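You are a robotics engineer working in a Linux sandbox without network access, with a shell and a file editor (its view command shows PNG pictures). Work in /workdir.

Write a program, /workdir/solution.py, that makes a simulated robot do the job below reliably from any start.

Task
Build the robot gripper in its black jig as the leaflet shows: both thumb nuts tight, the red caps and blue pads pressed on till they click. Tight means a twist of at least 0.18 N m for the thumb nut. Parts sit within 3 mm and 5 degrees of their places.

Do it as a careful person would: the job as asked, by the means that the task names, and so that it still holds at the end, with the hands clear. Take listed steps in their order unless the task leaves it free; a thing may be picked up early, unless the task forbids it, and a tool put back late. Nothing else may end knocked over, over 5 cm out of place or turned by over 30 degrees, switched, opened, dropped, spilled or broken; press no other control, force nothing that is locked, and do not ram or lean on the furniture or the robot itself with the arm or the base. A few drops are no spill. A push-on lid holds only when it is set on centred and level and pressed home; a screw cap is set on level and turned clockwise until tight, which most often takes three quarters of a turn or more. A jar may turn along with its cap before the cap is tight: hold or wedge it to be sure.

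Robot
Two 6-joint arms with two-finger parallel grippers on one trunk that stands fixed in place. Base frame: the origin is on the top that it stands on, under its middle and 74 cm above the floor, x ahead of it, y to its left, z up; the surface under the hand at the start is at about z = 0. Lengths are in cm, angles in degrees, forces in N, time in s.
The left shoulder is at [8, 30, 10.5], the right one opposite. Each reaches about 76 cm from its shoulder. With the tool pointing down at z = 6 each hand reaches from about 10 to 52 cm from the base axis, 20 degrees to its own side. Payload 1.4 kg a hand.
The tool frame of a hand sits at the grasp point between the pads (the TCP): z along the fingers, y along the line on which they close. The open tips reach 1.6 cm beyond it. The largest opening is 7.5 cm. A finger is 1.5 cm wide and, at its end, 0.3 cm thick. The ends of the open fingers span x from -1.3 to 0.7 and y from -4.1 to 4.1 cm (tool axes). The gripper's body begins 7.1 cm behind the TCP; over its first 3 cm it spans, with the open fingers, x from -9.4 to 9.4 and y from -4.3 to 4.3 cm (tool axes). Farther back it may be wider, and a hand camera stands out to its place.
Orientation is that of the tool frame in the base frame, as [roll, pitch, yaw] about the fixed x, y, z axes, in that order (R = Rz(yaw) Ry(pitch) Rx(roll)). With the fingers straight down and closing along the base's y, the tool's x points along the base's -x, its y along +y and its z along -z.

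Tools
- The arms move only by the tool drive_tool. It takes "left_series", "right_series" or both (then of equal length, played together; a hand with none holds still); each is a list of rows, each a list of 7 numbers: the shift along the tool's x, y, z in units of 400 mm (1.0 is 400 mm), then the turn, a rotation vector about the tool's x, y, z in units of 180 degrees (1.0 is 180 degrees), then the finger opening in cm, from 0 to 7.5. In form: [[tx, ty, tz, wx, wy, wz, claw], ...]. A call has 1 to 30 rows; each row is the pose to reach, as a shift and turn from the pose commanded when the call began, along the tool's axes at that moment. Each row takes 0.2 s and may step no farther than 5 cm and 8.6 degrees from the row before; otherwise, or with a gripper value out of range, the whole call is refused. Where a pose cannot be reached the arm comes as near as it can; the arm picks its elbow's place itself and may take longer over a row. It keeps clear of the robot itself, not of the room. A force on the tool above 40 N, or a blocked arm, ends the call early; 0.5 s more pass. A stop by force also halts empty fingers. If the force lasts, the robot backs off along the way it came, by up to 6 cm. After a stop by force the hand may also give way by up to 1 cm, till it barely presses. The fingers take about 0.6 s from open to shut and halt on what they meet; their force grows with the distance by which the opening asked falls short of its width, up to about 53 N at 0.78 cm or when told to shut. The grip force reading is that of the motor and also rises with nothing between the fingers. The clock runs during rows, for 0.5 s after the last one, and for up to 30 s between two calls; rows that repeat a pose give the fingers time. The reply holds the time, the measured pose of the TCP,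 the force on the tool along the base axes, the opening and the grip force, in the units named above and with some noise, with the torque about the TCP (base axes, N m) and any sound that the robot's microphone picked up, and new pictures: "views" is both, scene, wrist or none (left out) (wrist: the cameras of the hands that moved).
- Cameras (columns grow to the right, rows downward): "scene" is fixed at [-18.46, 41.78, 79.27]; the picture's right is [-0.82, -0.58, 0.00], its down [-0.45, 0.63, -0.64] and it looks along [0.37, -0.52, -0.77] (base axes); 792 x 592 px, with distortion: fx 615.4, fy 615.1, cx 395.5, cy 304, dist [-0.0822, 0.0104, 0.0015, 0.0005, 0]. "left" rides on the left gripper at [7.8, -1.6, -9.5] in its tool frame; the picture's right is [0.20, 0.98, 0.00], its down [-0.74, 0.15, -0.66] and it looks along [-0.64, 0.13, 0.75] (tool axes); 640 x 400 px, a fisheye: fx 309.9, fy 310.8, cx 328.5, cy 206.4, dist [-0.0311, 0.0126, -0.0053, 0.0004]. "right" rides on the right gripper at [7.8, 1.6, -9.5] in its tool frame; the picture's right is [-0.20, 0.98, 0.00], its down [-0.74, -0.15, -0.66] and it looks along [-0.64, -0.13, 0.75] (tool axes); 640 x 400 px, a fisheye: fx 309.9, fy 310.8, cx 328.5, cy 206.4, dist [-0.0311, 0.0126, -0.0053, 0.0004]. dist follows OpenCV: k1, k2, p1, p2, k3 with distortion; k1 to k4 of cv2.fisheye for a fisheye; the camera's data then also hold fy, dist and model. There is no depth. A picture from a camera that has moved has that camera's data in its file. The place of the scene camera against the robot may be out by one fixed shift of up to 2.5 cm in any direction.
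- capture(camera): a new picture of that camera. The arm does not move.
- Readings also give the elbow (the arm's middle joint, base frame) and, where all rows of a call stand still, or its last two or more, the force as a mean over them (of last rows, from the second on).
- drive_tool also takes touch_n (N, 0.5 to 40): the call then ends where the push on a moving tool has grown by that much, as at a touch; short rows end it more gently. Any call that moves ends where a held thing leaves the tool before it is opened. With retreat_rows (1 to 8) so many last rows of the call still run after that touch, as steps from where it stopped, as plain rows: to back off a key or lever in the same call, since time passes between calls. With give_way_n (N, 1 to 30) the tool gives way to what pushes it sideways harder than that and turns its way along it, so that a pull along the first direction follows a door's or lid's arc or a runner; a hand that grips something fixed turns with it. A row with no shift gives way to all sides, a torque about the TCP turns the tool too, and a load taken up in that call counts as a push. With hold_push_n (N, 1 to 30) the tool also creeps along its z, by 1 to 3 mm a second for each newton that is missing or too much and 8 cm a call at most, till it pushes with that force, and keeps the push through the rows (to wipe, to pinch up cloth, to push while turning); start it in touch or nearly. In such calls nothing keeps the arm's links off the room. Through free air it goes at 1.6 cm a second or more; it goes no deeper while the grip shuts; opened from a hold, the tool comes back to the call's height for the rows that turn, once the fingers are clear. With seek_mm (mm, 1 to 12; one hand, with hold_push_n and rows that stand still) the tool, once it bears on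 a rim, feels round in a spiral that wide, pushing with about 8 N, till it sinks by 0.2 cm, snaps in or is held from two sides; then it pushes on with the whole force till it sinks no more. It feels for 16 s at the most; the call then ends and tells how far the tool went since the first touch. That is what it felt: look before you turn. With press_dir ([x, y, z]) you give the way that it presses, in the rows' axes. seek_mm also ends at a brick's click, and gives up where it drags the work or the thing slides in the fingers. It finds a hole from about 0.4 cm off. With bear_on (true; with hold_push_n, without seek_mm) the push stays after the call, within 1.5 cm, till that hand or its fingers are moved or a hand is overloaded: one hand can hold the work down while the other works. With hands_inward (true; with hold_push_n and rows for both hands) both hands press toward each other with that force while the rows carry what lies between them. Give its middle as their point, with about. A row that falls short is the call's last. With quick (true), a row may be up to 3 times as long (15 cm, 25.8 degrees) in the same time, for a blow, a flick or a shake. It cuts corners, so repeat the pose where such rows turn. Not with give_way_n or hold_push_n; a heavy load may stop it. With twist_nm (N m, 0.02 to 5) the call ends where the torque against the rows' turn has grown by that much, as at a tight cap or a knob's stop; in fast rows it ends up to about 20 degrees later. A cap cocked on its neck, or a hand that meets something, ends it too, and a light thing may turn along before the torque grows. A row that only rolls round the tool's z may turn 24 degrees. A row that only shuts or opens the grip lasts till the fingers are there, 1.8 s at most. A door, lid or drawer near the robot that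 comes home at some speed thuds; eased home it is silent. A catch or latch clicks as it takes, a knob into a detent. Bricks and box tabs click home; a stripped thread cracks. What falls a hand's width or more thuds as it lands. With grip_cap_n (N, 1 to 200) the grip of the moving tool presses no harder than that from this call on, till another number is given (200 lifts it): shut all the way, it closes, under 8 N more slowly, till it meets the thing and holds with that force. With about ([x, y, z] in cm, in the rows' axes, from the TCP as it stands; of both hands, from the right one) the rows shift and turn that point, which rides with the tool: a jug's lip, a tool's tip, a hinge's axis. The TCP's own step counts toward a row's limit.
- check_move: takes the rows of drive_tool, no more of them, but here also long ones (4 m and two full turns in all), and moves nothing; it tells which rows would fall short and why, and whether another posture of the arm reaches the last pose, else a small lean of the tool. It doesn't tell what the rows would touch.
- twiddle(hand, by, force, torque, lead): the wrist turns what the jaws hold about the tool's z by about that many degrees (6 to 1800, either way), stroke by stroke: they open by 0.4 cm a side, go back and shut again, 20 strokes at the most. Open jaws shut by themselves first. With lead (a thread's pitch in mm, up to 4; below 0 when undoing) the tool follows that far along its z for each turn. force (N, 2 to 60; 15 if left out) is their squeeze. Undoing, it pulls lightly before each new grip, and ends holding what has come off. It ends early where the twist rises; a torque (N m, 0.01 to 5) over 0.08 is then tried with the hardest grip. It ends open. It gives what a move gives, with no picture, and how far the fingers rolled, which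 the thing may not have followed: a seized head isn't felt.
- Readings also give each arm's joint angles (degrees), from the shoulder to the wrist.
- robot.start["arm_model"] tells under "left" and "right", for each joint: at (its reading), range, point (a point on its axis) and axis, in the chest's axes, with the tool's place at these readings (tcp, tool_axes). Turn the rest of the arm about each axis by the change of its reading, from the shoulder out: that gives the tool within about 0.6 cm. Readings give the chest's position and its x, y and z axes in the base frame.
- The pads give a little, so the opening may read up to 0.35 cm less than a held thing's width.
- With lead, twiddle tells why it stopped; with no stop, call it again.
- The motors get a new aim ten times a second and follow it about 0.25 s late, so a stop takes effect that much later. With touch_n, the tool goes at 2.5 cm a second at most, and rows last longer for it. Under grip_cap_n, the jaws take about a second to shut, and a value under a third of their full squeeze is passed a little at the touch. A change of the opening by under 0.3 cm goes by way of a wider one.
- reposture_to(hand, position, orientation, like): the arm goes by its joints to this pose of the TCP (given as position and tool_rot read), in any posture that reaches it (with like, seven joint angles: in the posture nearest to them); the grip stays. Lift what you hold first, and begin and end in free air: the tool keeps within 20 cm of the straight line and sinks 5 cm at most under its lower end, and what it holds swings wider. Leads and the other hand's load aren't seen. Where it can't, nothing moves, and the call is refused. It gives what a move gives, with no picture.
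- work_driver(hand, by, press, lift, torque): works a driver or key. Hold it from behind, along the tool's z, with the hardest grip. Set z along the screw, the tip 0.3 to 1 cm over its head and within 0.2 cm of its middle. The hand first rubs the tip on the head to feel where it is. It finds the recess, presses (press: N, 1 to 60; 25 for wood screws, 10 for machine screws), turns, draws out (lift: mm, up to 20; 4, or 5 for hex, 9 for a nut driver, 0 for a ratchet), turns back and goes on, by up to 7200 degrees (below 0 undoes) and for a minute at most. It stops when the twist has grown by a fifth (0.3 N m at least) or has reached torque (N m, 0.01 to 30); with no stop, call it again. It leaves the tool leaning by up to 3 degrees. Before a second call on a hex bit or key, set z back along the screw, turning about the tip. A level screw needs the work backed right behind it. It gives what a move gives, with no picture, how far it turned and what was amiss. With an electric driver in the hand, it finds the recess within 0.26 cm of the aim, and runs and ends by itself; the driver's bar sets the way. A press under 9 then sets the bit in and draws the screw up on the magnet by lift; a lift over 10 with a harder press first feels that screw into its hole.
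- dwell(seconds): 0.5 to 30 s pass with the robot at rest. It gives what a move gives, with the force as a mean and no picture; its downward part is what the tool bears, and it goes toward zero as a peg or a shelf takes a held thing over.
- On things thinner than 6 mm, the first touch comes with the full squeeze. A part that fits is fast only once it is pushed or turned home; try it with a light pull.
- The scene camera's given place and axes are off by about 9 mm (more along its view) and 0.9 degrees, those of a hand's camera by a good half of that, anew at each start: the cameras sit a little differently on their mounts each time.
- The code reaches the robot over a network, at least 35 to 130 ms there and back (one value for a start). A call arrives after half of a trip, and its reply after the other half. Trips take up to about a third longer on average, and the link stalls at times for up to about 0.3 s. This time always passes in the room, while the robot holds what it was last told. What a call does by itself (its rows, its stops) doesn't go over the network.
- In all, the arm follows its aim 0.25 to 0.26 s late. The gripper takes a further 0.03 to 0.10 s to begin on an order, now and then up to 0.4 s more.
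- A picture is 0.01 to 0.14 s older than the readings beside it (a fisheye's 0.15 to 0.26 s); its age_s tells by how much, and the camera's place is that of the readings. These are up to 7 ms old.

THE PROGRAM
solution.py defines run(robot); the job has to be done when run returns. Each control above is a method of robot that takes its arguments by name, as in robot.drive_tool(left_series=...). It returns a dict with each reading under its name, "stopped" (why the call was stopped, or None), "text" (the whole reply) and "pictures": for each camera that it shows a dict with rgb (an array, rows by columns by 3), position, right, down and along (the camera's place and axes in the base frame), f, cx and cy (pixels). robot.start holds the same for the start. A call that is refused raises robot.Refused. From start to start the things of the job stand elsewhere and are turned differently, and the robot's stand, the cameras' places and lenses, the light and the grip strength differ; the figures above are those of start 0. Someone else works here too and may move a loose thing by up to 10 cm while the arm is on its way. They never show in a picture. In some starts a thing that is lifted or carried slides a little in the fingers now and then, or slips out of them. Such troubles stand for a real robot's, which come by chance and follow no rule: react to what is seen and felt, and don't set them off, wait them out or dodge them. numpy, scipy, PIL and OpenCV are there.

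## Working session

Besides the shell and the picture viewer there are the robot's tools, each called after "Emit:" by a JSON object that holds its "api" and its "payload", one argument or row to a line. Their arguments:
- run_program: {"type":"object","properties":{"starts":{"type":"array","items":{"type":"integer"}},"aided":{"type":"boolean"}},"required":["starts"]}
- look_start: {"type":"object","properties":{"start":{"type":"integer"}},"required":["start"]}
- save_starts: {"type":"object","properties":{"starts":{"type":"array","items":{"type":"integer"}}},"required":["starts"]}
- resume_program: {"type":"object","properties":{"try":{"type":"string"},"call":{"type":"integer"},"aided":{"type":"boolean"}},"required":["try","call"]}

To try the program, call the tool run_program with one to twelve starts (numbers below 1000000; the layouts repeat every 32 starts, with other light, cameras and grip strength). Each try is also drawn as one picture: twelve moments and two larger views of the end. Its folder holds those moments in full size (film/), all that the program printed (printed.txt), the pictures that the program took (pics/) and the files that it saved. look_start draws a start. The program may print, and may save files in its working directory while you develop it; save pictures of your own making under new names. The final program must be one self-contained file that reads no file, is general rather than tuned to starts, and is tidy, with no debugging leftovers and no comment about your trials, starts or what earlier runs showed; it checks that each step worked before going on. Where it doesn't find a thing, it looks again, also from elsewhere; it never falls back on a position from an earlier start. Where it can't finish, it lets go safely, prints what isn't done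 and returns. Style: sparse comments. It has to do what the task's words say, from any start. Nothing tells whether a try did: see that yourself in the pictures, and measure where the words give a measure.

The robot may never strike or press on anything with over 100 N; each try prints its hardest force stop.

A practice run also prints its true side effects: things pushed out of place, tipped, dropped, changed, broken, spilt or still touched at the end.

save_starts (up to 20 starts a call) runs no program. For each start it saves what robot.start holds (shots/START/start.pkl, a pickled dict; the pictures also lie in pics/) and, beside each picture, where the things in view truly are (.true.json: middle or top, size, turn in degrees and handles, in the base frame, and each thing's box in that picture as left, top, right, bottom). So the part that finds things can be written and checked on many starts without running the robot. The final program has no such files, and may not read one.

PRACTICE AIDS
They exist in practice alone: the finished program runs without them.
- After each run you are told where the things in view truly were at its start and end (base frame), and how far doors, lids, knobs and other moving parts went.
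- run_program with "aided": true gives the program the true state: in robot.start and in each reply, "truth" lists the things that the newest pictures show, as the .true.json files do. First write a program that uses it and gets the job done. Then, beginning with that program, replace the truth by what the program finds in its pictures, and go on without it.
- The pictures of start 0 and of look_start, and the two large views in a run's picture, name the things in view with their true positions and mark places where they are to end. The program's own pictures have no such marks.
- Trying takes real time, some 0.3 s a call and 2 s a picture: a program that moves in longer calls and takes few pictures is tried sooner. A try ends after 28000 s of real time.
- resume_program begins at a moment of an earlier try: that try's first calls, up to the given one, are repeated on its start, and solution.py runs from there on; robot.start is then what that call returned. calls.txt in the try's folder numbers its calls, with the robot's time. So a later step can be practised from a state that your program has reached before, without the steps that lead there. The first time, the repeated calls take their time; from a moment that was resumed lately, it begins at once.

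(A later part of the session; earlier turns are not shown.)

```bash
cd /workdir && cat src/g_find.py src/h_scout.py
```

```text
# ---------------------------------------------------------------- looking

def lock_on(picture, shape, poses, reach, blockers=(), every=2):
    """The best of these poses once each has been slid over the picture, and its score."""
    best = 0.0, poses[0]
    for pose in poses:
        trace = Trace(picture, shape, pose, blockers, every)
        if len(trace.p) > 4:
            step, score = trace.slide(reach)
            if score > best[0]:
                best = score, panned(picture, pose, trace.uv.mean(0), step)
    return best


def spot_jig(picture, slop):
    """The jig's pose in the robot's base frame, from a camera whose axes are off by up to `slop` degrees."""
    cell, shape = 0.6, SHAPES["jig"]
    xy = np.stack(np.meshgrid(np.arange(-35, 85, cell), np.arange(-70, 70, cell)), -1)
    points = apply(inv(picture.given), np.dstack([xy, np.full(xy.shape[:2], JIG[2, 3])]))
    uv = picture.lens.project(points)
    shown = picture.lens.shows(uv) & (points[..., 2] > 1)
    light = sample(cv2.GaussianBlur(picture.colour[..., 0], (0, 0), 1), uv)
    dark = (np.clip((0.5 - light / np.percentile(light[shown], 70)) / 0.15, -1, 1) * shown).astype(np.float32)
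    patch, scores = np.stack(np.meshgrid(*[np.arange(-28, 29) * cell] * 2), -1), []
    for yaw in range(0, 180, 6):
        outside = (abs(patch @ turn(2, yaw)[:2, :2]) - (9.5, 10.7)).max(-1)
        plate, ring = outside < 0, (outside > 0.3) & (outside < 2.5)
        scores.append(cv2.filter2D(dark, -1, plate / plate.sum() - ring / ring.sum(), borderType=cv2.BORDER_CONSTANT))
    scores = np.array(scores)
    peaks = np.argwhere((scores == ndimage.maximum_filter(scores, (5, 9, 9), mode="wrap")) & (scores > 0.5))
    best = 0.0, None
    for k, row, column in sorted(peaks, key=lambda i: -scores[tuple(i)])[:6]:
        for flip in (0, 180):
            pose = inv(picture.given) @ flat(*xy[row, column], 6 * k + flip) @ JIG
            yaws, lifts = np.arange(-3 - slop, 4 + slop, 3), np.arange(-slop, slop + 1, 3) / 2
            tries = [pose @ flat(0, 0, a, z) for a, z in product(yaws, lifts)]
            pose = lock_on(picture, shape, tries, 12 + 4 * slop, every=3)[1]
            fit = Fit(picture, shape, pose, sure(2, 2, 1.5, 1 + slop, 1 + slop, 5), reaches=(5 + slop, 5, 3, 2))
            score = fit.support * fit.seen / fit.whole
            if score > best[0]:
                best = score, picture.given @ fit.pose
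    return best


# A part's colour against the table's, as log(red / green) and log(blue / green).
TINTS = {"table": (0, 0), "grey": (-0.04, 0.15), "cap": (1.0, -0.04), "link": (0.6, -0.9), "nut": (0.17, -0.65),
         "pad": (-0.95, 0.55), "cover": (-0.48, 0.53)}
# Each kind's tint, its area from above and the turn after which it looks the same.
LOOKS = {"palm": ("grey", 62, 360), "left finger": ("grey", 18, 360), "right finger": ("grey", 18, 360),
         "rack": ("grey", 52, 180), "cover": ("cover", 56, 360), "link": ("link", 11.5, 180),
         "pad": ("pad", 4.5, 180), "nut": ("nut", 5, 0), "cap": ("cap", 1.8, 0), "pin": ("grey", 1.8, 0),
         "lying pin": ("grey", 2.6, 180)}
LOOKS = {kind: (*LOOKS[PART[kind]][:2], 360 if "lying" in kind else LOOKS[PART[kind]][2]) for kind in TUMBLES} | LOOKS
CELL = 0.25


def on_table(pose):
    return flat(*pose[:2, 3], yaw_of(pose))


def all_yaws(kind):
    return np.arange(0, LOOKS[kind][2] or 1, 8.0 if SHAPES[kind].radius > 3 else 15.0)


def likeliest(things):
    return max(filter(None, things), key=lambda t: t.quality, default=None)


def find_leaflet(picture, camera, blockers=()):
    """The leaflet's best-fitting place behind the jig."""
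    shape, back, best = SHAPES["leaflet"], inv(camera), Thing("leaflet", np.eye(4))
    steps = np.stack(np.meshgrid(np.arange(-5, 5, 0.35), np.arange(-4, 4, 0.35), [0.0]), -1).reshape(-1, 1, 3)
    for x in (-6, 4):
        for yaw in np.arange(-6, 7, 1.5):
            pose = flat(x, 19, yaw)
            trace = Trace(picture, shape, back @ pose, blockers, 3)
            if trace.weight.sum() < 0.3 * trace.whole:
                break
            scores = trace.scores(picture.lens.project(apply(back, apply(pose, trace.p) + steps)))
            if scores.max() > best.quality:
                best = Thing("leaflet", shift(*steps[scores.argmax(), 0]) @ pose, scores.max())
    return best


class View:
    """A hand camera's picture, with the arm's state when it was taken."""

    def __init__(self, arm):
        self.arm, self.cal, self.bench = arm, arm.cal, arm.bench
        pictures = arm.reply.get("pictures") or arm.robot.capture(camera=arm.name)["pictures"]
        self.picture = Picture(pictures[arm.name])
        self.state, self.jaws = (arm.index, arm.q, arm.lash), jaw_shape(round(arm.width, 1))

    @property
    def camera(self):
        return self.cal.tool(*self.state) @ self.arm.mount

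    def blockers(self, things=(), margin=0.12):
        back, held = inv(self.camera), self.arm.held
        found = [(self.jaws, inv(self.arm.mount), 0.15)] + [(t.shape, back @ t.pose, margin) for t in things]
        return found + ([(held.shape, inv(self.arm.mount) @ held.pose, 0.2)] if held else [])

    def prior(self, seen, *sigmas):
        return np.linalg.inv(self.cal.doubt(*self.state, seen) + np.diag(np.square(sigmas)))

    def learn_jaws(self):
        pose = inv(self.arm.mount)
        tries = [pose @ flat(0, 0, a) @ shift(-0.64 * d, 0, 0.75 * d) for a in (-2, 0, 2) for d in (-1, -0.5, 0, 0.5, 1)]
        start = lock_on(self.picture, self.jaws, tries, 45)[1]
        fit = Fit(self.picture, self.jaws, start, sure(0.6, 0.6, 0.6, 2, 2, 2), reaches=(12, 6, 3, 2), mean=pose)
        if fit.support > 0.6:
            self.cal.learn("jaws", *self.state, fit)
        return fit.support > 0.6

    def learn_jig(self, on_it=()):
        shape, pose = SHAPES["jig"], inv(self.camera) @ JIG
        blockers, start = self.blockers([*self.bench.built, *on_it], 0.3), pose
        spread = np.sqrt(np.diag(self.cal.doubt(*self.state, pose)))
        if spread[:2].max() > 0.2:
            yaws, lifts = (np.arange(-int(n), int(n) + 1) for n in (spread[5], 2 * spread[2]))
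            tries = [pose @ flat(0, 0, 2.5 * a, z) for a, z in product(yaws, lifts)]
            start = lock_on(self.picture, shape, tries, 60, blockers, 3)[1]
        reaches = (12, 8, 5, 3) if spread[:2].max() > 0.2 else (6, 3)
        fit = Fit(self.picture, shape, start, self.prior(pose, *[0.1] * 6) / 4, blockers, reaches, pose)
        if fit.support < 0.68 or fit.seen < 90:
            return None
        self.cal.learn("jig", *self.state, fit)
        return fit

    def chroma(self, points):
        pixels = self.picture.lens.project(apply(inv(self.camera), points))
        logs = np.log(sample(cv2.GaussianBlur(self.picture.rgb, (0, 0), 1.0), pixels) + np.float32(8))
        return logs[:, ::2] - logs[:, 1:2], logs[:, 1]

    def tints(self, chroma):
        return cdist((chroma - self.arm.bare) * (1, 0.7), np.array(list(TINTS.values())) * (1, 0.7)).argmin(1)

    def table_map(self):
        """The table from above: each cell's place, and its tint's number or -1 where it is not seen."""
        (x0, y0), (x1, y1) = self.bench.FREE
        cells = np.stack(np.meshgrid(np.arange(x0, x1, CELL), np.arange(y0, y1, CELL), [0.7]), -1)[:, :, 0]
        coarse = cells[2::4, 2::4]
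        shown = self.arm.sees(self.state[1], coarse.reshape(-1, 3)).reshape(coarse.shape[:2])
        shown = np.kron(shown, np.ones((4, 4))) > 0
        tints = np.full(shown.shape, -1)
        if shown.sum() > 1000:
            chroma, light = self.chroma(cells[shown])
            bare = (light > np.percentile(light, 80) - 0.7) & (chroma[:, 1] < np.percentile(chroma[:, 1], 70))
            self.arm.bare = np.median(chroma[bare], 0)
            tints[shown] = self.tints(chroma)
        return cells, tints

    def fit_loose(self, kind, pose, perched=False):
        """A part refined from about this pose, flat on the table or perched on other things; or None."""
        shape, seen, spin = SHAPES[kind], inv(self.camera) @ pose, 12 if LOOKS[kind][2] else 0.1
        lean = 1.5 if shape.small else 10
        prior = self.prior(seen, 1, 1, *((0.8, lean, lean) if perched else (0.03, 0.2, 0.2)), spin)
        blockers = self.blockers(self.bench.screens(pose[:3, 3]), -0.3 if perched else 0.12)
        fit = Fit(self.picture, shape, seen, prior, blockers, (8, 5, 3, 2)[not perched:])
        if fit.support < (0.45 if PART[kind] == "pin" else 0.55) or fit.seen < 0.35 * fit.whole:
            return None
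        outline = Trace(self.picture, shape, fit.pose)
        share = min(1.0, fit.seen / outline.weight.sum(), 1.6 * fit.seen / fit.whole)
        pose, quality = self.camera @ fit.pose, fit.support * share ** 0.5 - norm(fit.pose[:3, 3]) / 200
        if shape.small and PART[kind] in self.bench.upset:    # its holes tell which way up it lies
            holes = np.average(shape.crease[outline.index] == 2, weights=outline.weight)
            quality += (0.4 * holes - 0.03 * ("lying" in kind)) * (PART[kind] != "pin")
        pose = self.rested(shape, pose) if perched else pose
        raised = apply(pose, shape.centre)[2] > shape.centre[2] + 0.35 or tilt_of(pose) > 2.5
        thing = Thing(kind, pose if perched and raised else on_table(pose), quality)
        thing.fit, thing.raised, thing.perched = fit, raised, perched and raised
        return thing

    def refit(self, thing):
        return self.fit_loose(thing.kind, thing.pose, thing.perched)

    def rested(self, shape, pose):
        """The pose, moved along the line of sight to where the part bears on something without sinking in."""
        centre, under = apply(pose, shape.centre), [self.bench.jig]
        sight = (self.camera[:3, 3] - centre) / (self.camera[2, 3] - centre[2])
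        if shape.small:
            under += [t for t in self.bench.near(centre, 2) if not t.shape.small]
        for lift in np.arange(-0.8, 0.85, 0.1) if shape.small else np.arange(0, 0.35, 0.1):
            moved = shift(*sight * lift) @ pose
            if min(apply(moved, shape.points)[:, 2].min(), gap_to(under, shape, moved)) > -0.03:
                break
        return moved

    def matches(self, kind, spot, yaws, reach):
        """Level poses within reach of a spot at which a part's outline lies on edges, each after its score."""
        shape, back, found = SHAPES[kind], inv(self.camera), []
        reach = int(np.clip(reach * self.picture.lens.f[0] / norm(apply(back, spot)), 5, 55))
        blockers = self.blockers(self.bench.screens(spot))
        for yaw in yaws:
            pose = flat(*spot[:2], yaw, spot[2]) @ shift(*-shape.points[:, :2].mean(0))
            trace = Trace(self.picture, shape, back @ pose, blockers, 2 if shape.radius > 3 else 1)
            if trace.weight.sum() > 0.25 * trace.whole:
                step, score = trace.slide(reach)
                centre = apply(pose, shape.centre)
                ray = self.camera[:3, :3] @ self.picture.lens.rays(self.picture.lens.project(apply(back, centre)) + step)
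                moved = self.camera[:3, 3] + ray * (centre[2] - self.camera[2, 3]) / ray[2]
                found.append((score, shift(*moved - centre) @ pose))
        return found

    def search(self, kind, spot, axis=None):
        """The best fit of this kind of part near a spot on the table, at any turn or along an axis."""
        yaws = all_yaws(kind)
        if axis is not None:
            yaws = [axis + a + b for a in range(0, LOOKS[kind][2], 180) for b in range(-16, 17, 4)]
        tries = self.matches(kind, np.r_[spot[:2], 0], yaws, 0.5 + SHAPES[kind].radius / 3)
        return self.best_of(kind, tries, False)

    def best_of(self, kind, matches, perched):
        poses = [pose for _, pose in sorted(matches, key=lambda match: -match[0])[:4]]
        if SHAPES[kind].small and LOOKS[kind][2] == 360:
            poses += [pose @ turn(2, 180) for pose in poses]
        fits = [self.fit_loose(kind, pose, perched) for pose in poses]
        return likeliest(t for t in fits if t and (not perched or self.may_lie(t)))

    def comb(self, kind, xy, reach):
        """The best fit of a kind near a place, at whatever height the things there may hold it."""
        things = [self.bench.jig, *self.bench.built, *self.bench.loose]
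        top = max((t.points[:, 2].max() for t in things if t.distance([(*xy, 1)])[0] < 1.2 * reach), default=0)
        heights = (0, JIG[2, 3])[:1 + (top > 0)] if PART[kind] == "pin" else np.arange(0.4, top, 0.8)
        return self.best_of(kind, [m for z in heights for m in self.matches(kind, np.r_[xy, z], all_yaws(kind), reach)], True)

    def find_fallen(self, part, cells):
        """Combs these cells for a part that lies on the jig or on other parts, or is too slim to show as a patch."""
        step = 3 if SHAPES[part].small else 6
        shown = np.maximum(*(self.arm.sees(self.state[1], c) for c in (cells, cells * (1, 1, 0) + (0, 0, 5.5))))
        places = np.unique(np.round(cells[shown > 0.5, :2] / step) * step, axis=0)
        fits = [self.comb(kind, xy, 0.55 * step) for xy in places for kind in self.bench.kinds_of(part)]
        self.all_fits = fits  #DBG
        best = likeliest(t for t in fits if t and (t.perched or part == "pin"))
        if best and best.quality > 0.46:
            self.note(best)

    def identify(self, thing):
        """A part that may lie any way up, found anew; near ties go to what was believed."""
        spot, kinds = thing.centre, sorted({thing.kind, *self.bench.kinds_of(PART[thing.kind])})
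        fits = [self.search(kind, spot + (*step, 0)) for kind in kinds for step in ((0, 0), *heading(np.r_[0:360:90]).T)]
        fits += [self.fit_loose(t.kind, t.pose @ turn(2, 180)) for t in fits if t and LOOKS[t.kind][2] == 360]
        fits += [t for t in (self.comb(kind, spot[:2], 2) for kind in kinds) if t and t.perched]

        def credit(t):
            turned = abs(wrap(yaw_of(t.pose) - yaw_of(thing.pose), LOOKS[t.kind][2] or 1))
            return t.quality + 0.08 * (t.kind == thing.kind and turned < 45) - 0.03 * t.perched

        return max((t for t in [*fits, self.refit(thing)] if t and self.may_lie(t)), key=credit, default=None)

    def may_lie(self, thing):
        """Whether a part could truly lie like this, rather than being a pattern of the jig or of other parts."""
        bench, part, light = self.bench, PART[thing.kind], self.picture.colour[..., 0]
        middles = apply(thing.pose, [corners.mean(0) for corners in thing.shape.corners])
        inner = (thing.points + thing.centre) / 2 if thing.shape.small else middles
        pixels = self.picture.lens.project(apply(inv(self.camera), inner))
        tints = np.array(list(TINTS))[self.tints(self.chroma(inner)[0])]
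        likely = np.median(sample(light, pixels)) > 0.3 * np.percentile(light, 70)
        if part == "pin":
            others = [t for t in bench.near(thing.centre, 2) if t.racked or PART[t.kind] != part or t in bench.built]
            apart = min(t.distance(thing.centre + [(0, 0, 0.4)])[0] for t in (bench.jig, bench.leaflet, *others))
            borne = not thing.perched or bench.jig.distance(thing.centre - [(0, 0, 0.7)])[0] < 0
            likely = likely and apart > 0.7 and borne and np.isin(tints, ["grey", "table"]).mean() > 0.5
        elif thing.shape.small:
            likely = (tints == part).mean() > 0.5
        return (likely and thing.points[:, 2].min() > -0.2 and tilt_of(thing.pose) < 40
                and gap_to(bench.built, thing.shape, thing.pose) > -0.35
                and all(norm(t.centre - thing.centre) > 1.5 for t in bench.built if t.kind == part))

    def blobs(self, cells, tints):
        """Patches that are not table: the kinds each may be, its middle, and its axis if it has one."""
        for number, tint in list(enumerate(TINTS))[1:]:
            mask = cv2.morphologyEx(np.uint8(tints == number), cv2.MORPH_CLOSE, np.ones((3, 3)))
            mask = cv2.morphologyEx(mask, cv2.MORPH_OPEN, np.ones((3, 3)))
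            labels, count = ndimage.label(cv2.dilate(mask, np.ones((3, 3))))
            for label in range(1, count + 1):
                points = cells[(labels == label) & (mask > 0)]
                kinds = [kind for kind, (own, area, _) in LOOKS.items()
                         if own == tint and self.bench.expects(kind) and 0.35 < len(points) * CELL ** 2 / area < 2 + 3 / area ** 0.5]
                if kinds:
                    sizes, axes = np.linalg.eigh(np.cov(points[:, :2].T))
                    axis = deg(np.arctan2(axes[1, 1], axes[0, 1])) if sizes[1] > 3.5 * sizes[0] else None
                    yield kinds, points.mean(0), axis

    def find_parts(self):
        """Brings the list of loose parts up to date with this picture."""
        cells, tints = self.table_map()
        loose = self.bench.loose
        for thing in list(loose):
            under = tints[norm(cells[..., :2] - thing.points.mean(0)[:2], axis=-1) < 1.6]
            if PART[thing.kind] != "pin" and (under == 0).all():    # pins mirror the table
                loose.remove(thing)
        for kinds, spot, axis in self.blobs(cells, tints):
            best = likeliest(t for t in loose if t.kind in kinds and norm(t.centre - spot) < 1 + t.shape.radius / 3)
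            known = best and best.quality > 0.75 - norm(spot - self.camera[:3, 3]) / 200
            yaws = {"link": axis and axis + 90, "rack": axis, "cover": axis}
            best = known and self.refit(best) or likeliest(self.search(kind, spot, yaws.get(kind)) for kind in kinds)
            if best and best.quality > 0.4:
                self.note(best)

    def note(self, thing, surely=False):
        """Enters a part in the list, unless a better sighting claims its place and is not belied here."""
        rivals = [t for t in self.bench.loose if not t.racked and norm(t.centre - thing.centre) < 9
                  and (norm(t.centre - thing.centre) < 1 or gap_to([t], thing.shape, thing.pose) < -0.2)]
        if thing.fit.support > 0.7 and thing.fit.seen > 80 and thing.quality > 0.55 and not thing.raised:
            self.cal.learn(thing.kind, *self.state, thing.fit)
        for rival in () if surely else rivals:
            if rival.quality > thing.quality and (thing.quality < 0.55 or self.refit(rival)):
                return
        self.bench.loose[:] = [t for t in self.bench.loose if t not in rivals] + [thing]
        if thing.kind == "rack" and (surely or thing.quality > 0.5):
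            self.bench.fill_rack(thing)


# ---------------------------------------------------------------- getting to know the bench

FOLDED, UPRIGHT = (-20, 100, 80), (4, 82, 80)


class Scout:
    """Finds the jig, calibrates the arms on it and keeps track of the loose parts."""

    def __init__(self, robot):
        self.robot, self.cal, self.bench = robot, Calibration(), Bench()
        self.arms = [Arm(robot, i, self.cal, self.bench) for i in (0, 1)]
        self.arms[0].other, self.arms[1].other = self.arms[::-1]
        self.rng = np.random.default_rng(1)

    def find_jig(self):
        """Looks with the scene camera, then with the hands drawn in, sweeping them round."""
        pictures = [Picture(self.robot.start["pictures"]["scene"])]
        for swing in (0, 25, 50, -25, None):
            for picture in pictures:
                score, pose = spot_jig(picture, 6 * picture.lens.fisheye)
                if score > 0.42:
                    self.cal.expect_jig(pose)
                    return self.note_leaflet(find_leaflet(picture, JIG @ inv(pose) @ picture.given))
            if swing is None:
                raise Trouble("the jig is nowhere to be seen")
            pictures = []
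            for arm in self.arms:
                side = np.sign(arm.chain.base[1])
                arm.play([np.array([arm.rest[0] - side * swing, *FOLDED, 0, -40 * side])], look=True)
                pictures.append(View(arm).picture)
            pictures.insert(0, Picture(self.robot.capture(camera="scene")["pictures"]["scene"]))

    def viewpoints(self, arm, targets, distances, count, floor=ALOFT, pitches=(-35, 25)):
        """Clear tool poses whose camera looks at one of the targets."""
        found, around = [], arm.surroundings()
        sight = arm.mount[:3, :3] @ (0, -0.24, 0.97)
        for _ in range(40 * count):
            tool = tool_pose((0, 0, 0), self.rng.uniform(-180, 180), self.rng.uniform(*pitches), self.rng.uniform(-14, 14))
            target = targets[self.rng.integers(len(targets))]
            tool[:3, 3] = target - tool[:3, :3] @ (arm.mount[:3, 3] + sight * self.rng.uniform(*distances))
            q = arm.solve(tool, 6) if tool[2, 3] > floor else None
            if q is not None and (arm.room(q, OPEN, None, around) >= np.array([4, floor])).all():
                found.append((tool, q))
                if len(found) == count:
                    break
        return found

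    def choose_rest(self, arm):
        """A folded posture, as far from the parts and the other arm as the room allows."""
        around, best = arm.surroundings(), -np.inf
        for azimuth, fold in product(np.arange(arm.chain.low[0] + 8, arm.chain.high[0] - 7, 12), (FOLDED, UPRIGHT)):
            q = np.array([azimuth, *fold, 0, 0]) - self.cal.own(arm.index)[:6]
            hand, elbow = self.cal.tool(arm.index, q, 0 * q)[:2, 3], arm.balls(q, OPEN)[6, :2]
            away = min(norm(hand - arm.other.foot[:2]), 65) + min(norm(elbow - arm.other.foot[:2]), 63)
            score = min(norm(hand), 45) + away - 0.08 * abs(azimuth)
            if arm.room(q, OPEN, None, around)[0] > 4 and score > best:
                best, arm.rest = score, q

    def park(self, arm):
        if not arm.resting:
            arm.travel(self.cal.tool(arm.index, arm.rest, arm.lash))

    def calibrate(self, arm):
        """Looks at the jig from varied postures; returns those in which it looked for parts too."""
        arm.drive([arm.reading] * 2, OPEN, look=True)
        knows_jaws, learnt, visited, searched = View(arm).learn_jaws(), 0, [arm.q], []
        targets = np.c_[self.rng.uniform(-4, 4, (30, 2)), np.zeros(30)]
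        for _ in range(14):
            floor = (10.5, 9, 8, ALOFT + 0.5)[min(learnt, 3)]
            options = (self.viewpoints(arm, targets, (19, 32), 16, floor)
                       or self.viewpoints(arm, targets, (25, 48), 16, floor, (-10, 40)))
            if not options or learnt == 9:
                break
            novelty = [norm((np.array(visited) - q) * (1, 1, 1, 1, 2, 0.5), axis=1).min() - 0.1 * abs(q - arm.q).max()
                       for _, q in options]
            view = self.look(arm, options[int(np.argmax(novelty))][0])
            if view:
                visited.append(arm.q)
                knows_jaws = view.learn_jaws() if not knows_jaws or learnt in (2, 6) else True
                learnt += view.learn_jig() is not None
                if learnt > 2:
                    self.take_in(view)
                    searched.append(arm.q)
        return searched

    def look(self, arm, tool):
        try:
            arm.travel(tool, OPEN, look=True)
        except Trouble:
            return None
        return View(arm)

    def take_in(self, view):
        if self.bench.leaflet.quality < 0.5:
            self.note_leaflet(find_leaflet(view.picture, view.camera, view.blockers()))
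        view.find_parts()

    def note_leaflet(self, leaflet):
        if leaflet.quality > max(0.38, self.bench.leaflet.quality):
            self.bench.leaflet = leaflet

    def table_cells(self):
        (x0, y0), (x1, y1) = self.bench.FREE
        cells = np.stack(np.meshgrid(np.arange(x0 + 2, x1, 3), np.arange(y0 + 2, y1, 3), [0.7]), -1).reshape(-1, 3)
        robot = np.array([self.cal.stand[:3, 3], *(arm.foot for arm in self.arms)])
        return cells[(self.bench.distance(cells) > 0.8) & (cdist(cells[:, :2], robot[:, :2]).min(1) > 6)
                     & (self.bench.jig.shape.distance(cells - (0, 0, 1)) > 0.5)]

    def survey(self, arm, cells, weights, wanted):
        """Looks at cells, the weightiest first, until the wanted parts are known; yields each view."""
        for _ in range(9):
            urge = weights.copy()
            for thing in self.bench.loose:
                urge[norm((cells - thing.centre)[:, :2], axis=1) < 3] *= 1 + 30 * (thing.quality <= 0.52)
            within = urge * (norm(cells - arm.foot, axis=1) < 78)
            if not self.missing(wanted) or within.sum() < 0.1:
                return
            targets = cells[self.rng.choice(len(cells), 40, p=within / within.sum())]
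            options = self.viewpoints(arm, targets, (20, 38), 30, ALOFT + 1.5 * bool(self.bench.built), (-35, 35))
            sights = [arm.sees(q, cells) for _, q in options]
            gains = [urge @ s / (1 + abs(q - arm.q).max() / 400) for s, (_, q) in zip(sights, options)]
            if not options or max(gains) < 0.04 * urge.sum():
                return
            k = int(np.argmax(gains))
            view = self.look(arm, options[k][0])
            weights *= 1 - sights[k] * (1 if view else 0.5)
            if view:
                self.take_in(view)
                yield view

    def missing(self, wanted):
        known = [PART[t.kind] for t in self.bench.loose if t.quality > 0.52]
        return any(wanted.count(kind) > known.count(kind) for kind in wanted)

    def get_ready(self, wanted):
        """Finds the jig, calibrates both arms and maps the wanted parts."""
        self.find_jig()
        far, near = sorted(self.arms, key=lambda arm: -norm(arm.foot[:2]))
        self.choose_rest(far)
        self.choose_rest(near)
        cells = self.table_cells()
        weights = np.ones(len(cells))
        for arm in (far, near):
            self.park(arm.other)
            for q in self.calibrate(arm):
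                weights *= 1 - 0.8 * arm.sees(q, cells)
            list(self.survey(arm, cells, weights, wanted))
```

```bash
cd /workdir && cat src/i_grasp.py; cat dry.py; cat exp/e17.py; cat mk.sh mkfinal.sh
```

```text
# ---------------------------------------------------------------- choosing grasps

def grips(xs, ys, yaw, width, tips):
    """Spots at which a part is held, the hand's yaw there (None for any), its width, the fingertips' height."""
    return [((x, y), yaw, width, tips) for x in xs for y in ys]


GRIPS = {"palm": grips((2.3, -2.3, 3.1, -3.1), [0], 0, 4.97, 0.7),
         "left finger": grips([0], (2.5, 3.2), 90, 1.6, 0.3),
         "right finger": grips([0], (2.5, 3.2), 90, 1.6, 0.3),
         "pin": grips([0], [0], None, 0.8, 2.0),
         "link": grips([0], (0, 1.3, -1.3), 90, 1.56, 0.15),
         "cover": grips((0, 2.5, -2.5), [0], 0, 4.97, 0.15),
         "nut": grips([0], [0], None, 2.52, 0.7),
         "pad": grips([0], [0], 90, 1.5, 0.7),
         "cap": grips([0], [0], None, 1.47, 0.3),
         "upturned nut": grips([0], [0], None, 2.52, 0.1),
         "lying nut": grips([0.28], [0], 0, 2.52, 0.6),
         "upturned pad": grips([0], [0], 0, 3.0, 0.35),
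         "lying pad": grips([0], [0], 0, 3.0, 0.15),
         "upturned cap": grips([0], [0], None, 1.47, 0.15),
         "lying cap": grips([0], [0], 0, 1.47, 0.1),
         "lying left finger": grips([0.9], [-1.2], 0, 0.8, 3.3),
         "lying right finger": grips([0.9], [1.2], 0, 0.8, 3.3),
         "lying palm": grips([1.3], (2.92, -2.92), 0, 0.6, 3.2),
         "lying pin": grips([1.0], [0], 0, 0.8, 0.05)}
# Grips that are only good for getting a part out of a tight spot.
BY_POST, BY_BLADE = grips([0], [0], None, 0.8, 1.8), grips([0], [6], 90, 0.5, 0.8)
SPARE_GRIPS = {"palm": grips((4.4, -4.4), [0], 0, 4.97, 0.5),
               "left finger": BY_POST + grips([-3.105], [-1.2], None, 0.8, 1.8) + BY_BLADE,
               "right finger": BY_POST + grips([3.105], [-1.2], None, 0.8, 1.8) + BY_BLADE,
               "link": grips([0], (2.6, -2.6), 90, 1.56, 0.15),
               "cover": grips((4.4, -4.4), [0], 0, 4.97, 0.15),
               "nut": grips([0], [0], None, 2.52, 1.05),
               "pad": grips([0], [0], 0, 3.0, 0.7) + grips([0], (0, 0.9, -0.9), 90, 1.5, 1.1),
               "upturned pad": grips([0], [0], 90, 1.5, 0.7),
               "lying pad": grips([0], [0], 90, 1.8, 0.4),
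               "lying cap": grips([0], [0], 90, 1.2, 0.3),
               "lying nut": grips([0], [0], 90, 1.48, 0.9),
               "lying pin": grips((0, -1.0), [0], 0, 0.8, 0.05)}
HOVER = 3.5


class Grasp:
    """The tool's pose in a part's frame as it takes the part, and once the shut jaws have squared the part up.

    The part is left as the kind `result`, with the pose `tilt` in that one's frame.
    """

    def __init__(self, kind, spot, yaw, width, tips, pitch, roll=0, skew=0, tipping=False):
        tips = 0.1 if roll and tips < 1 else tips
        self.kind, self.width, self.tips, self.pitch, self.roll, self.skew = kind, width, tips, pitch, roll, skew
        self.wide = (width + 1.3) / np.cos(rad(skew)) + 2 * abs(np.tan(rad(skew))) + abs(np.tan(rad(roll)))
        self.free = width + 0.9
        pinch = tips + 0.35 * np.cos(rad(pitch)) + 0.6 * abs(np.sin(rad(pitch)))
        self.square = tool_pose((*spot, pinch), yaw, pitch) @ shift(z=0.35 - TIP)
        pinch += self.wide / 2 * abs(np.sin(rad(roll)))
        self.tool = tool_pose((*spot, pinch), yaw + skew, pitch, roll) @ shift(z=0.35 - TIP)
        self.result, self.tilt = tipped(kind) if tipping else (kind, np.eye(4))
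        self.leave = self.tilt @ self.square
        self.cost = (abs(pitch) / 10 + (abs(pitch) > 20) + abs(roll) / 5 + abs(skew) / 8
                     + 0.3 * abs(norm(spot) - norm(GRIPS[kind][0][0])))

    @lru_cache(None)
    def fits(self):
        span = self.width / np.cos(rad(self.skew)) + 1.2 * abs(np.tan(rad(self.skew)))
        upper = self.tips + span * abs(np.sin(rad(self.roll)))
        if self.roll and upper > min(SHAPES[self.kind].points[:, 2].max() - 0.3, self.tips + 0.9):
            return False
        return self.wide <= OPEN and gap_to([Thing(self.kind, np.eye(4))], jaw_shape(round(self.wide, 1)), self.tool) > 0.1


@lru_cache(None)
def grasps(kind, rough=False):
    """Grasps that take a part on to its seat or nearer upright; the rough ones only move it over the table."""
    if kind in TUMBLES and not rough:
        leans = (0, 45 - TUMBLES[kind][3]), (0, 38 - TUMBLES[kind][3]), (180, 45)
        return [Grasp(kind, spot, yaw, width, tips, pitch, tipping=True)
                for yaw, pitch in leans for spot, _, width, tips in GRIPS[kind]]
    found = []
    for spot, yaw, width, tips in GRIPS[kind] + SPARE_GRIPS.get(kind, []) * rough:
        yaws = [yaw, yaw + 180] if yaw is not None else range(0, 360, 20) if "finger" in kind else [0]
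        pitches = (0, -8, 8, -15, 15, 22, 30) + (-22, 37, 45, 52) * rough
        rolls = (0, -10, 10, -20, 20, -28, 28) if rough and width < 4 and kind != "pin" else [0]
        skews = (0, -18, 18, -33, 33) if rough and yaw is not None else [0]
        found += [Grasp(kind, spot, a, width, tips, *lean) for a in yaws for lean in product(pitches, rolls, skews)]
    return sorted(found, key=lambda g: g.cost)


def twins(kind, pose):
    """The poses in which a part looks the same as at this one."""
    step = 15 if GRIPS[kind][0][1] is None else LOOKS[kind][2]
    return [pose @ turn(2, a) for a in range(0, 360, step)]


def backed(tool, height, upright):
    """The tool raised by this height, straight up or back along its fingers."""
    return shift(z=height) @ tool if upright else tool @ shift(z=height / tool[2, 2])


def strain(arm, tool, opening, but=(), rise=HOVER, upright=True, least=1.2, leeway=0.08):
    """How awkward it is for the arm to come down to this pose; None if it cannot."""
    q = arm.solve(tool, 2.5)
    above = None if q is None else arm.solve(backed(tool, rise, upright), 2.5)
    if above is None:
        return None
    misses = np.array([norm(step[3:]) for T in arm.bench.failed if norm((step := to_vec(inv(T) @ tool))[:3]) < 2.5])
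    around, balls = arm.surroundings(arm.other.rest), arm.balls(q, opening)[12:25]
    room = min(arm.room(joints, opening, None, around)[0] for joints in (q, above))
    room = min(room, 0.8 + (balls[:, 2] - balls[:, 3]).min())
    others = arm.bench.near(tool[:3, 3], 14, but) + [arm.bench.jig]
    for thing in others if room >= least else ():
        room = min(room, 1 + (thing.distance(balls[:, :3]) - balls[:, 3]).min())
    gap = room >= least and gap_to(others, jaw_shape(round(opening, 1)), tool)
    if not gap >= leeway or (misses < 28).sum() > 1:
        return None
    return (8 / min(arm.chain.slack(q), arm.chain.slack(above)) + 3 / min(room, 4) + 0.2 / min(gap, 0.8)
            + abs(q[4]) / 30 + (1 + 3 * np.exp(-misses / 40)).sum())


def easiest(options):
    return min((o for o in options if o[0] is not None), key=lambda o: o[0], default=None)


def in_view(arm, tool, spot):
    """Whether the leaflet leaves the camera of the hovering hand a view of this spot."""
    leaflet = arm.bench.leaflet
    eye, spot = apply(inv(leaflet.pose), [(backed(tool, HOVER, False) @ arm.mount)[:3, 3], (*spot[:2], 1.5)])
    return not leaflet.shape.hides(eye, spot[None], 0.7)[0]


def to_take(arm, grasp, pose, but=(), least=1.2):
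    """The least strain with which this grasp takes the part at this pose, and the part's twin for it."""
    upright, leeway = grasp.kind == "pin", min(0.28, least / 3)
    best = easiest((strain(arm, twin @ grasp.tool, grasp.wide, but, HOVER, upright, least, leeway), twin)
                   for twin in twins(grasp.kind, pose) if in_view(arm, twin @ grasp.tool, pose[:3, 3]))
    return best if best and grasp.fits() else None


def to_leave(arm, grasp, pose, but=(), least=1.2):
    return easiest((strain(arm, twin @ grasp.leave, grasp.free, but, HOVER, True, least), twin)
                   for twin in twins(grasp.result, pose))


def twin_of(way):
    if way is None:
        raise Trouble("there is no room for the hand")
    return way[1]
# planning dry run on stored maps: perfect arm, perfect sight
import os; os.environ['OPENBLAS_NUM_THREADS']='1'
from t_why import *
import geom, io, contextlib, traceback
geom.checkpoint=lambda *a:None
class Rob:
    class Refused(Exception): pass
    def __init__(s,b):
        s.b=b; s.rows=s.calls=s.pics=0; s.state={'stopped':None,'text':'','time':0}
        for a in b.arms: s.set(a.name,a.reading,a.width)
        s.start=s.state; s.next_width=None
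    def set(s,h,T,w): s.state={**s.state,h+'_position':list(T[:3,3]),h+'_tool_rot':list(Rotation.from_matrix(T[:3,:3]).as_euler('xyz',degrees=True)),h+'_grip_width':w,h+'_torque':[0,0,.4],'stopped':None}
    def drive_tool(s,views=None,**kw):
        s.calls+=1; s.pics+=views=='wrist'
        for h in ('left','right'):
            if h+'_series' in kw:
                R=np.array(kw[h+'_series']);s.rows+=len(R);P=[np.eye(4)]+[from_vec(r[:6]*(40,40,40,180,180,180)) for r in R]
                d=np.array([to_vec(inv(a)@b) for a,b in zip(P,P[1:])]);assert norm(d[:,:3],axis=1).max()<5 and norm(d[:,3:],axis=1).max()<8.6,d
                T=read_pose(s.state,h)@P[-1]
                if 'hold_push_n' in kw: T=T@shift(*np.array(kw['press_dir'])*s.sink)
                s.set(h,T,R[-1,6] or s.next_width)
        if 'twist_nm' in kw: return {**s.state,'stopped':'twist'}
        return s.state
class V:
    def __init__(s,arm): s.arm=arm
    def find_parts(s): pass
    def find_fallen(s,*a): pass
geom.View=V
class Dry(Builder):
    def sight(s,view,thing): return thing
    def feel_held(s,view,m=0): s.robot.sink=0; return 0
    def sight_jig(s,view,o=()): pass
    def inspect(s,view,thing): return True
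    def take_hold(s,arm,grasp,thing,tool): s.robot.next_width=grasp.width; s.robot.sink=.45; super().take_hold(arm,grasp,thing,tool)
    def put_down(s,*a): s.relays+=1; super().put_down(*a)
    def push_home(s,arm,tool):
        s.robot.sink=arm.tool[2,3]-tool[2,3]; arm.press(4); return True
    def tighten(s,n):
        nut=s.part('nut',n); hands=[NutHand(a,nut) for a in s.arms]; s.spans+=[[int(h.first-h.last) for h in hands]]
        hand=max(hands,key=lambda h:min(h.first-h.last,150)-40*h.arm.resting); arm=hand.arm
        s.park(arm.other); arm.travel(hand.at(hand.first-30,1.4),hand.WIDE); s.robot.next_width=2.5; hand.screw_down(); arm.rise(2.5)
if __name__=='__main__':
  for n in map(int,sys.argv[1:]):
    s=load(n); s.__class__=Dry; s.tried=Counter(); s.robot=Rob(s); s.relays=0; s.spans=[]
    for a in s.arms: a.robot=s.robot; a.heard=''
    steps=leaflet_steps(); t=time.process_time(); f=io.StringIO()
    try:
        with contextlib.redirect_stdout(f): s.build(steps); s.stand_back()
    except Exception: print(traceback.format_exc()[-600:])
    txt=f.getvalue(); open('v/dry%d.txt'%n,'w').write(txt)
    print(n,'left',steps[:1],'relays',s.relays,'spans',s.spans,'calls',s.robot.calls,'rows',s.robot.rows,'cpu %.0f'%(time.process_time()-t),[l.split('TROUBLE')[1][:50] for l in txt.splitlines() if 'TROUBLE' in l][:4],flush=True)
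# whole job with slips set off by the harness
WANTED=["palm","left finger","right finger","rack","cover"]+["link"]*4+["nut","pad"]*2+["cap"]*4
_drive=Arm.drive
def drive(a,poses,opening=None,look=False,**how):
    plan=getattr(a.bench,'plan',None)
    if plan is not None and a.held and not how:
        if plan[0]>0: plan[0]-=1
        else:
            a.bench.plan=None; poses=list(poses); k=max(1,int(plan[1]*len(poses))); held=a.held
            _drive(a,poses[:k]); P=a.tool@held.pose; a.held=None
            _drive(a,(poses[k:k+2] or poses[-1:]*2),min(OPEN,a.width+1.5)); a.held=held
            print("\n  DROP",held.kind,to_vec(P),a.robot.n,end=""); LOG["notes"].append((a.robot.n,"drop",(held.kind,P[:3,3],0,0,P)))
            _drive(a,[a.reading]*2,0)
    return _drive(a,poses,opening,look,**how)
Arm.drive=drive
class Dropper(Builder):
    def insert(s,arm,grasp,seat):
        k=arm.held.kind; n=len([t for t in s.bench.built if t.kind==k])
        if (k,n) in s.todo:
            s.todo.remove((k,n)); u=s.r2.random()
            s.bench.plan=[0,s.r2.uniform(.1,.9)] if u<.7 else [0,1] if u<.82 else [int(s.r2.integers(1,5)),1]
        try: return super().insert(arm,grasp,seat)
        finally: s.bench.plan=None
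def body(robot):
    s=restore(robot,Dropper)
    if s is None:
        s=Dropper(robot);s.steps=leaflet_steps();s.get_ready(WANTED);r=s.r2=np.random.default_rng(int(abs(s.cal.stand[0,3])*1000))
        s.todo=[(k,int(r.integers(c))) for k,c in COUNTS.items() if r.random()<(.5 if c==1 or k=="link" else 1)]; checkpoint(s)
    try: s.build(s.steps)
    except Trouble as t: return "GAVE UP %s %s"%(s.steps[0],t)
    finally: s.stand_back()
    return "DONE"
def run(robot): harness(robot,body)
#!/bin/bash
# mk.sh exp/eN.py : dev build
cat src/[a-y]_*.py > geom.py; cat geom.py devsrc/log.py $1 > solution.py; python -c "import solution"
#!/bin/bash
# the tidy single file
cat src/0_head.txt src/[a-z]_*.py | grep -v '#DBG$' > ${1:-solution.py}; python -c "import ast,sys;ast.parse(open('${1:-solution.py}').read())"
```

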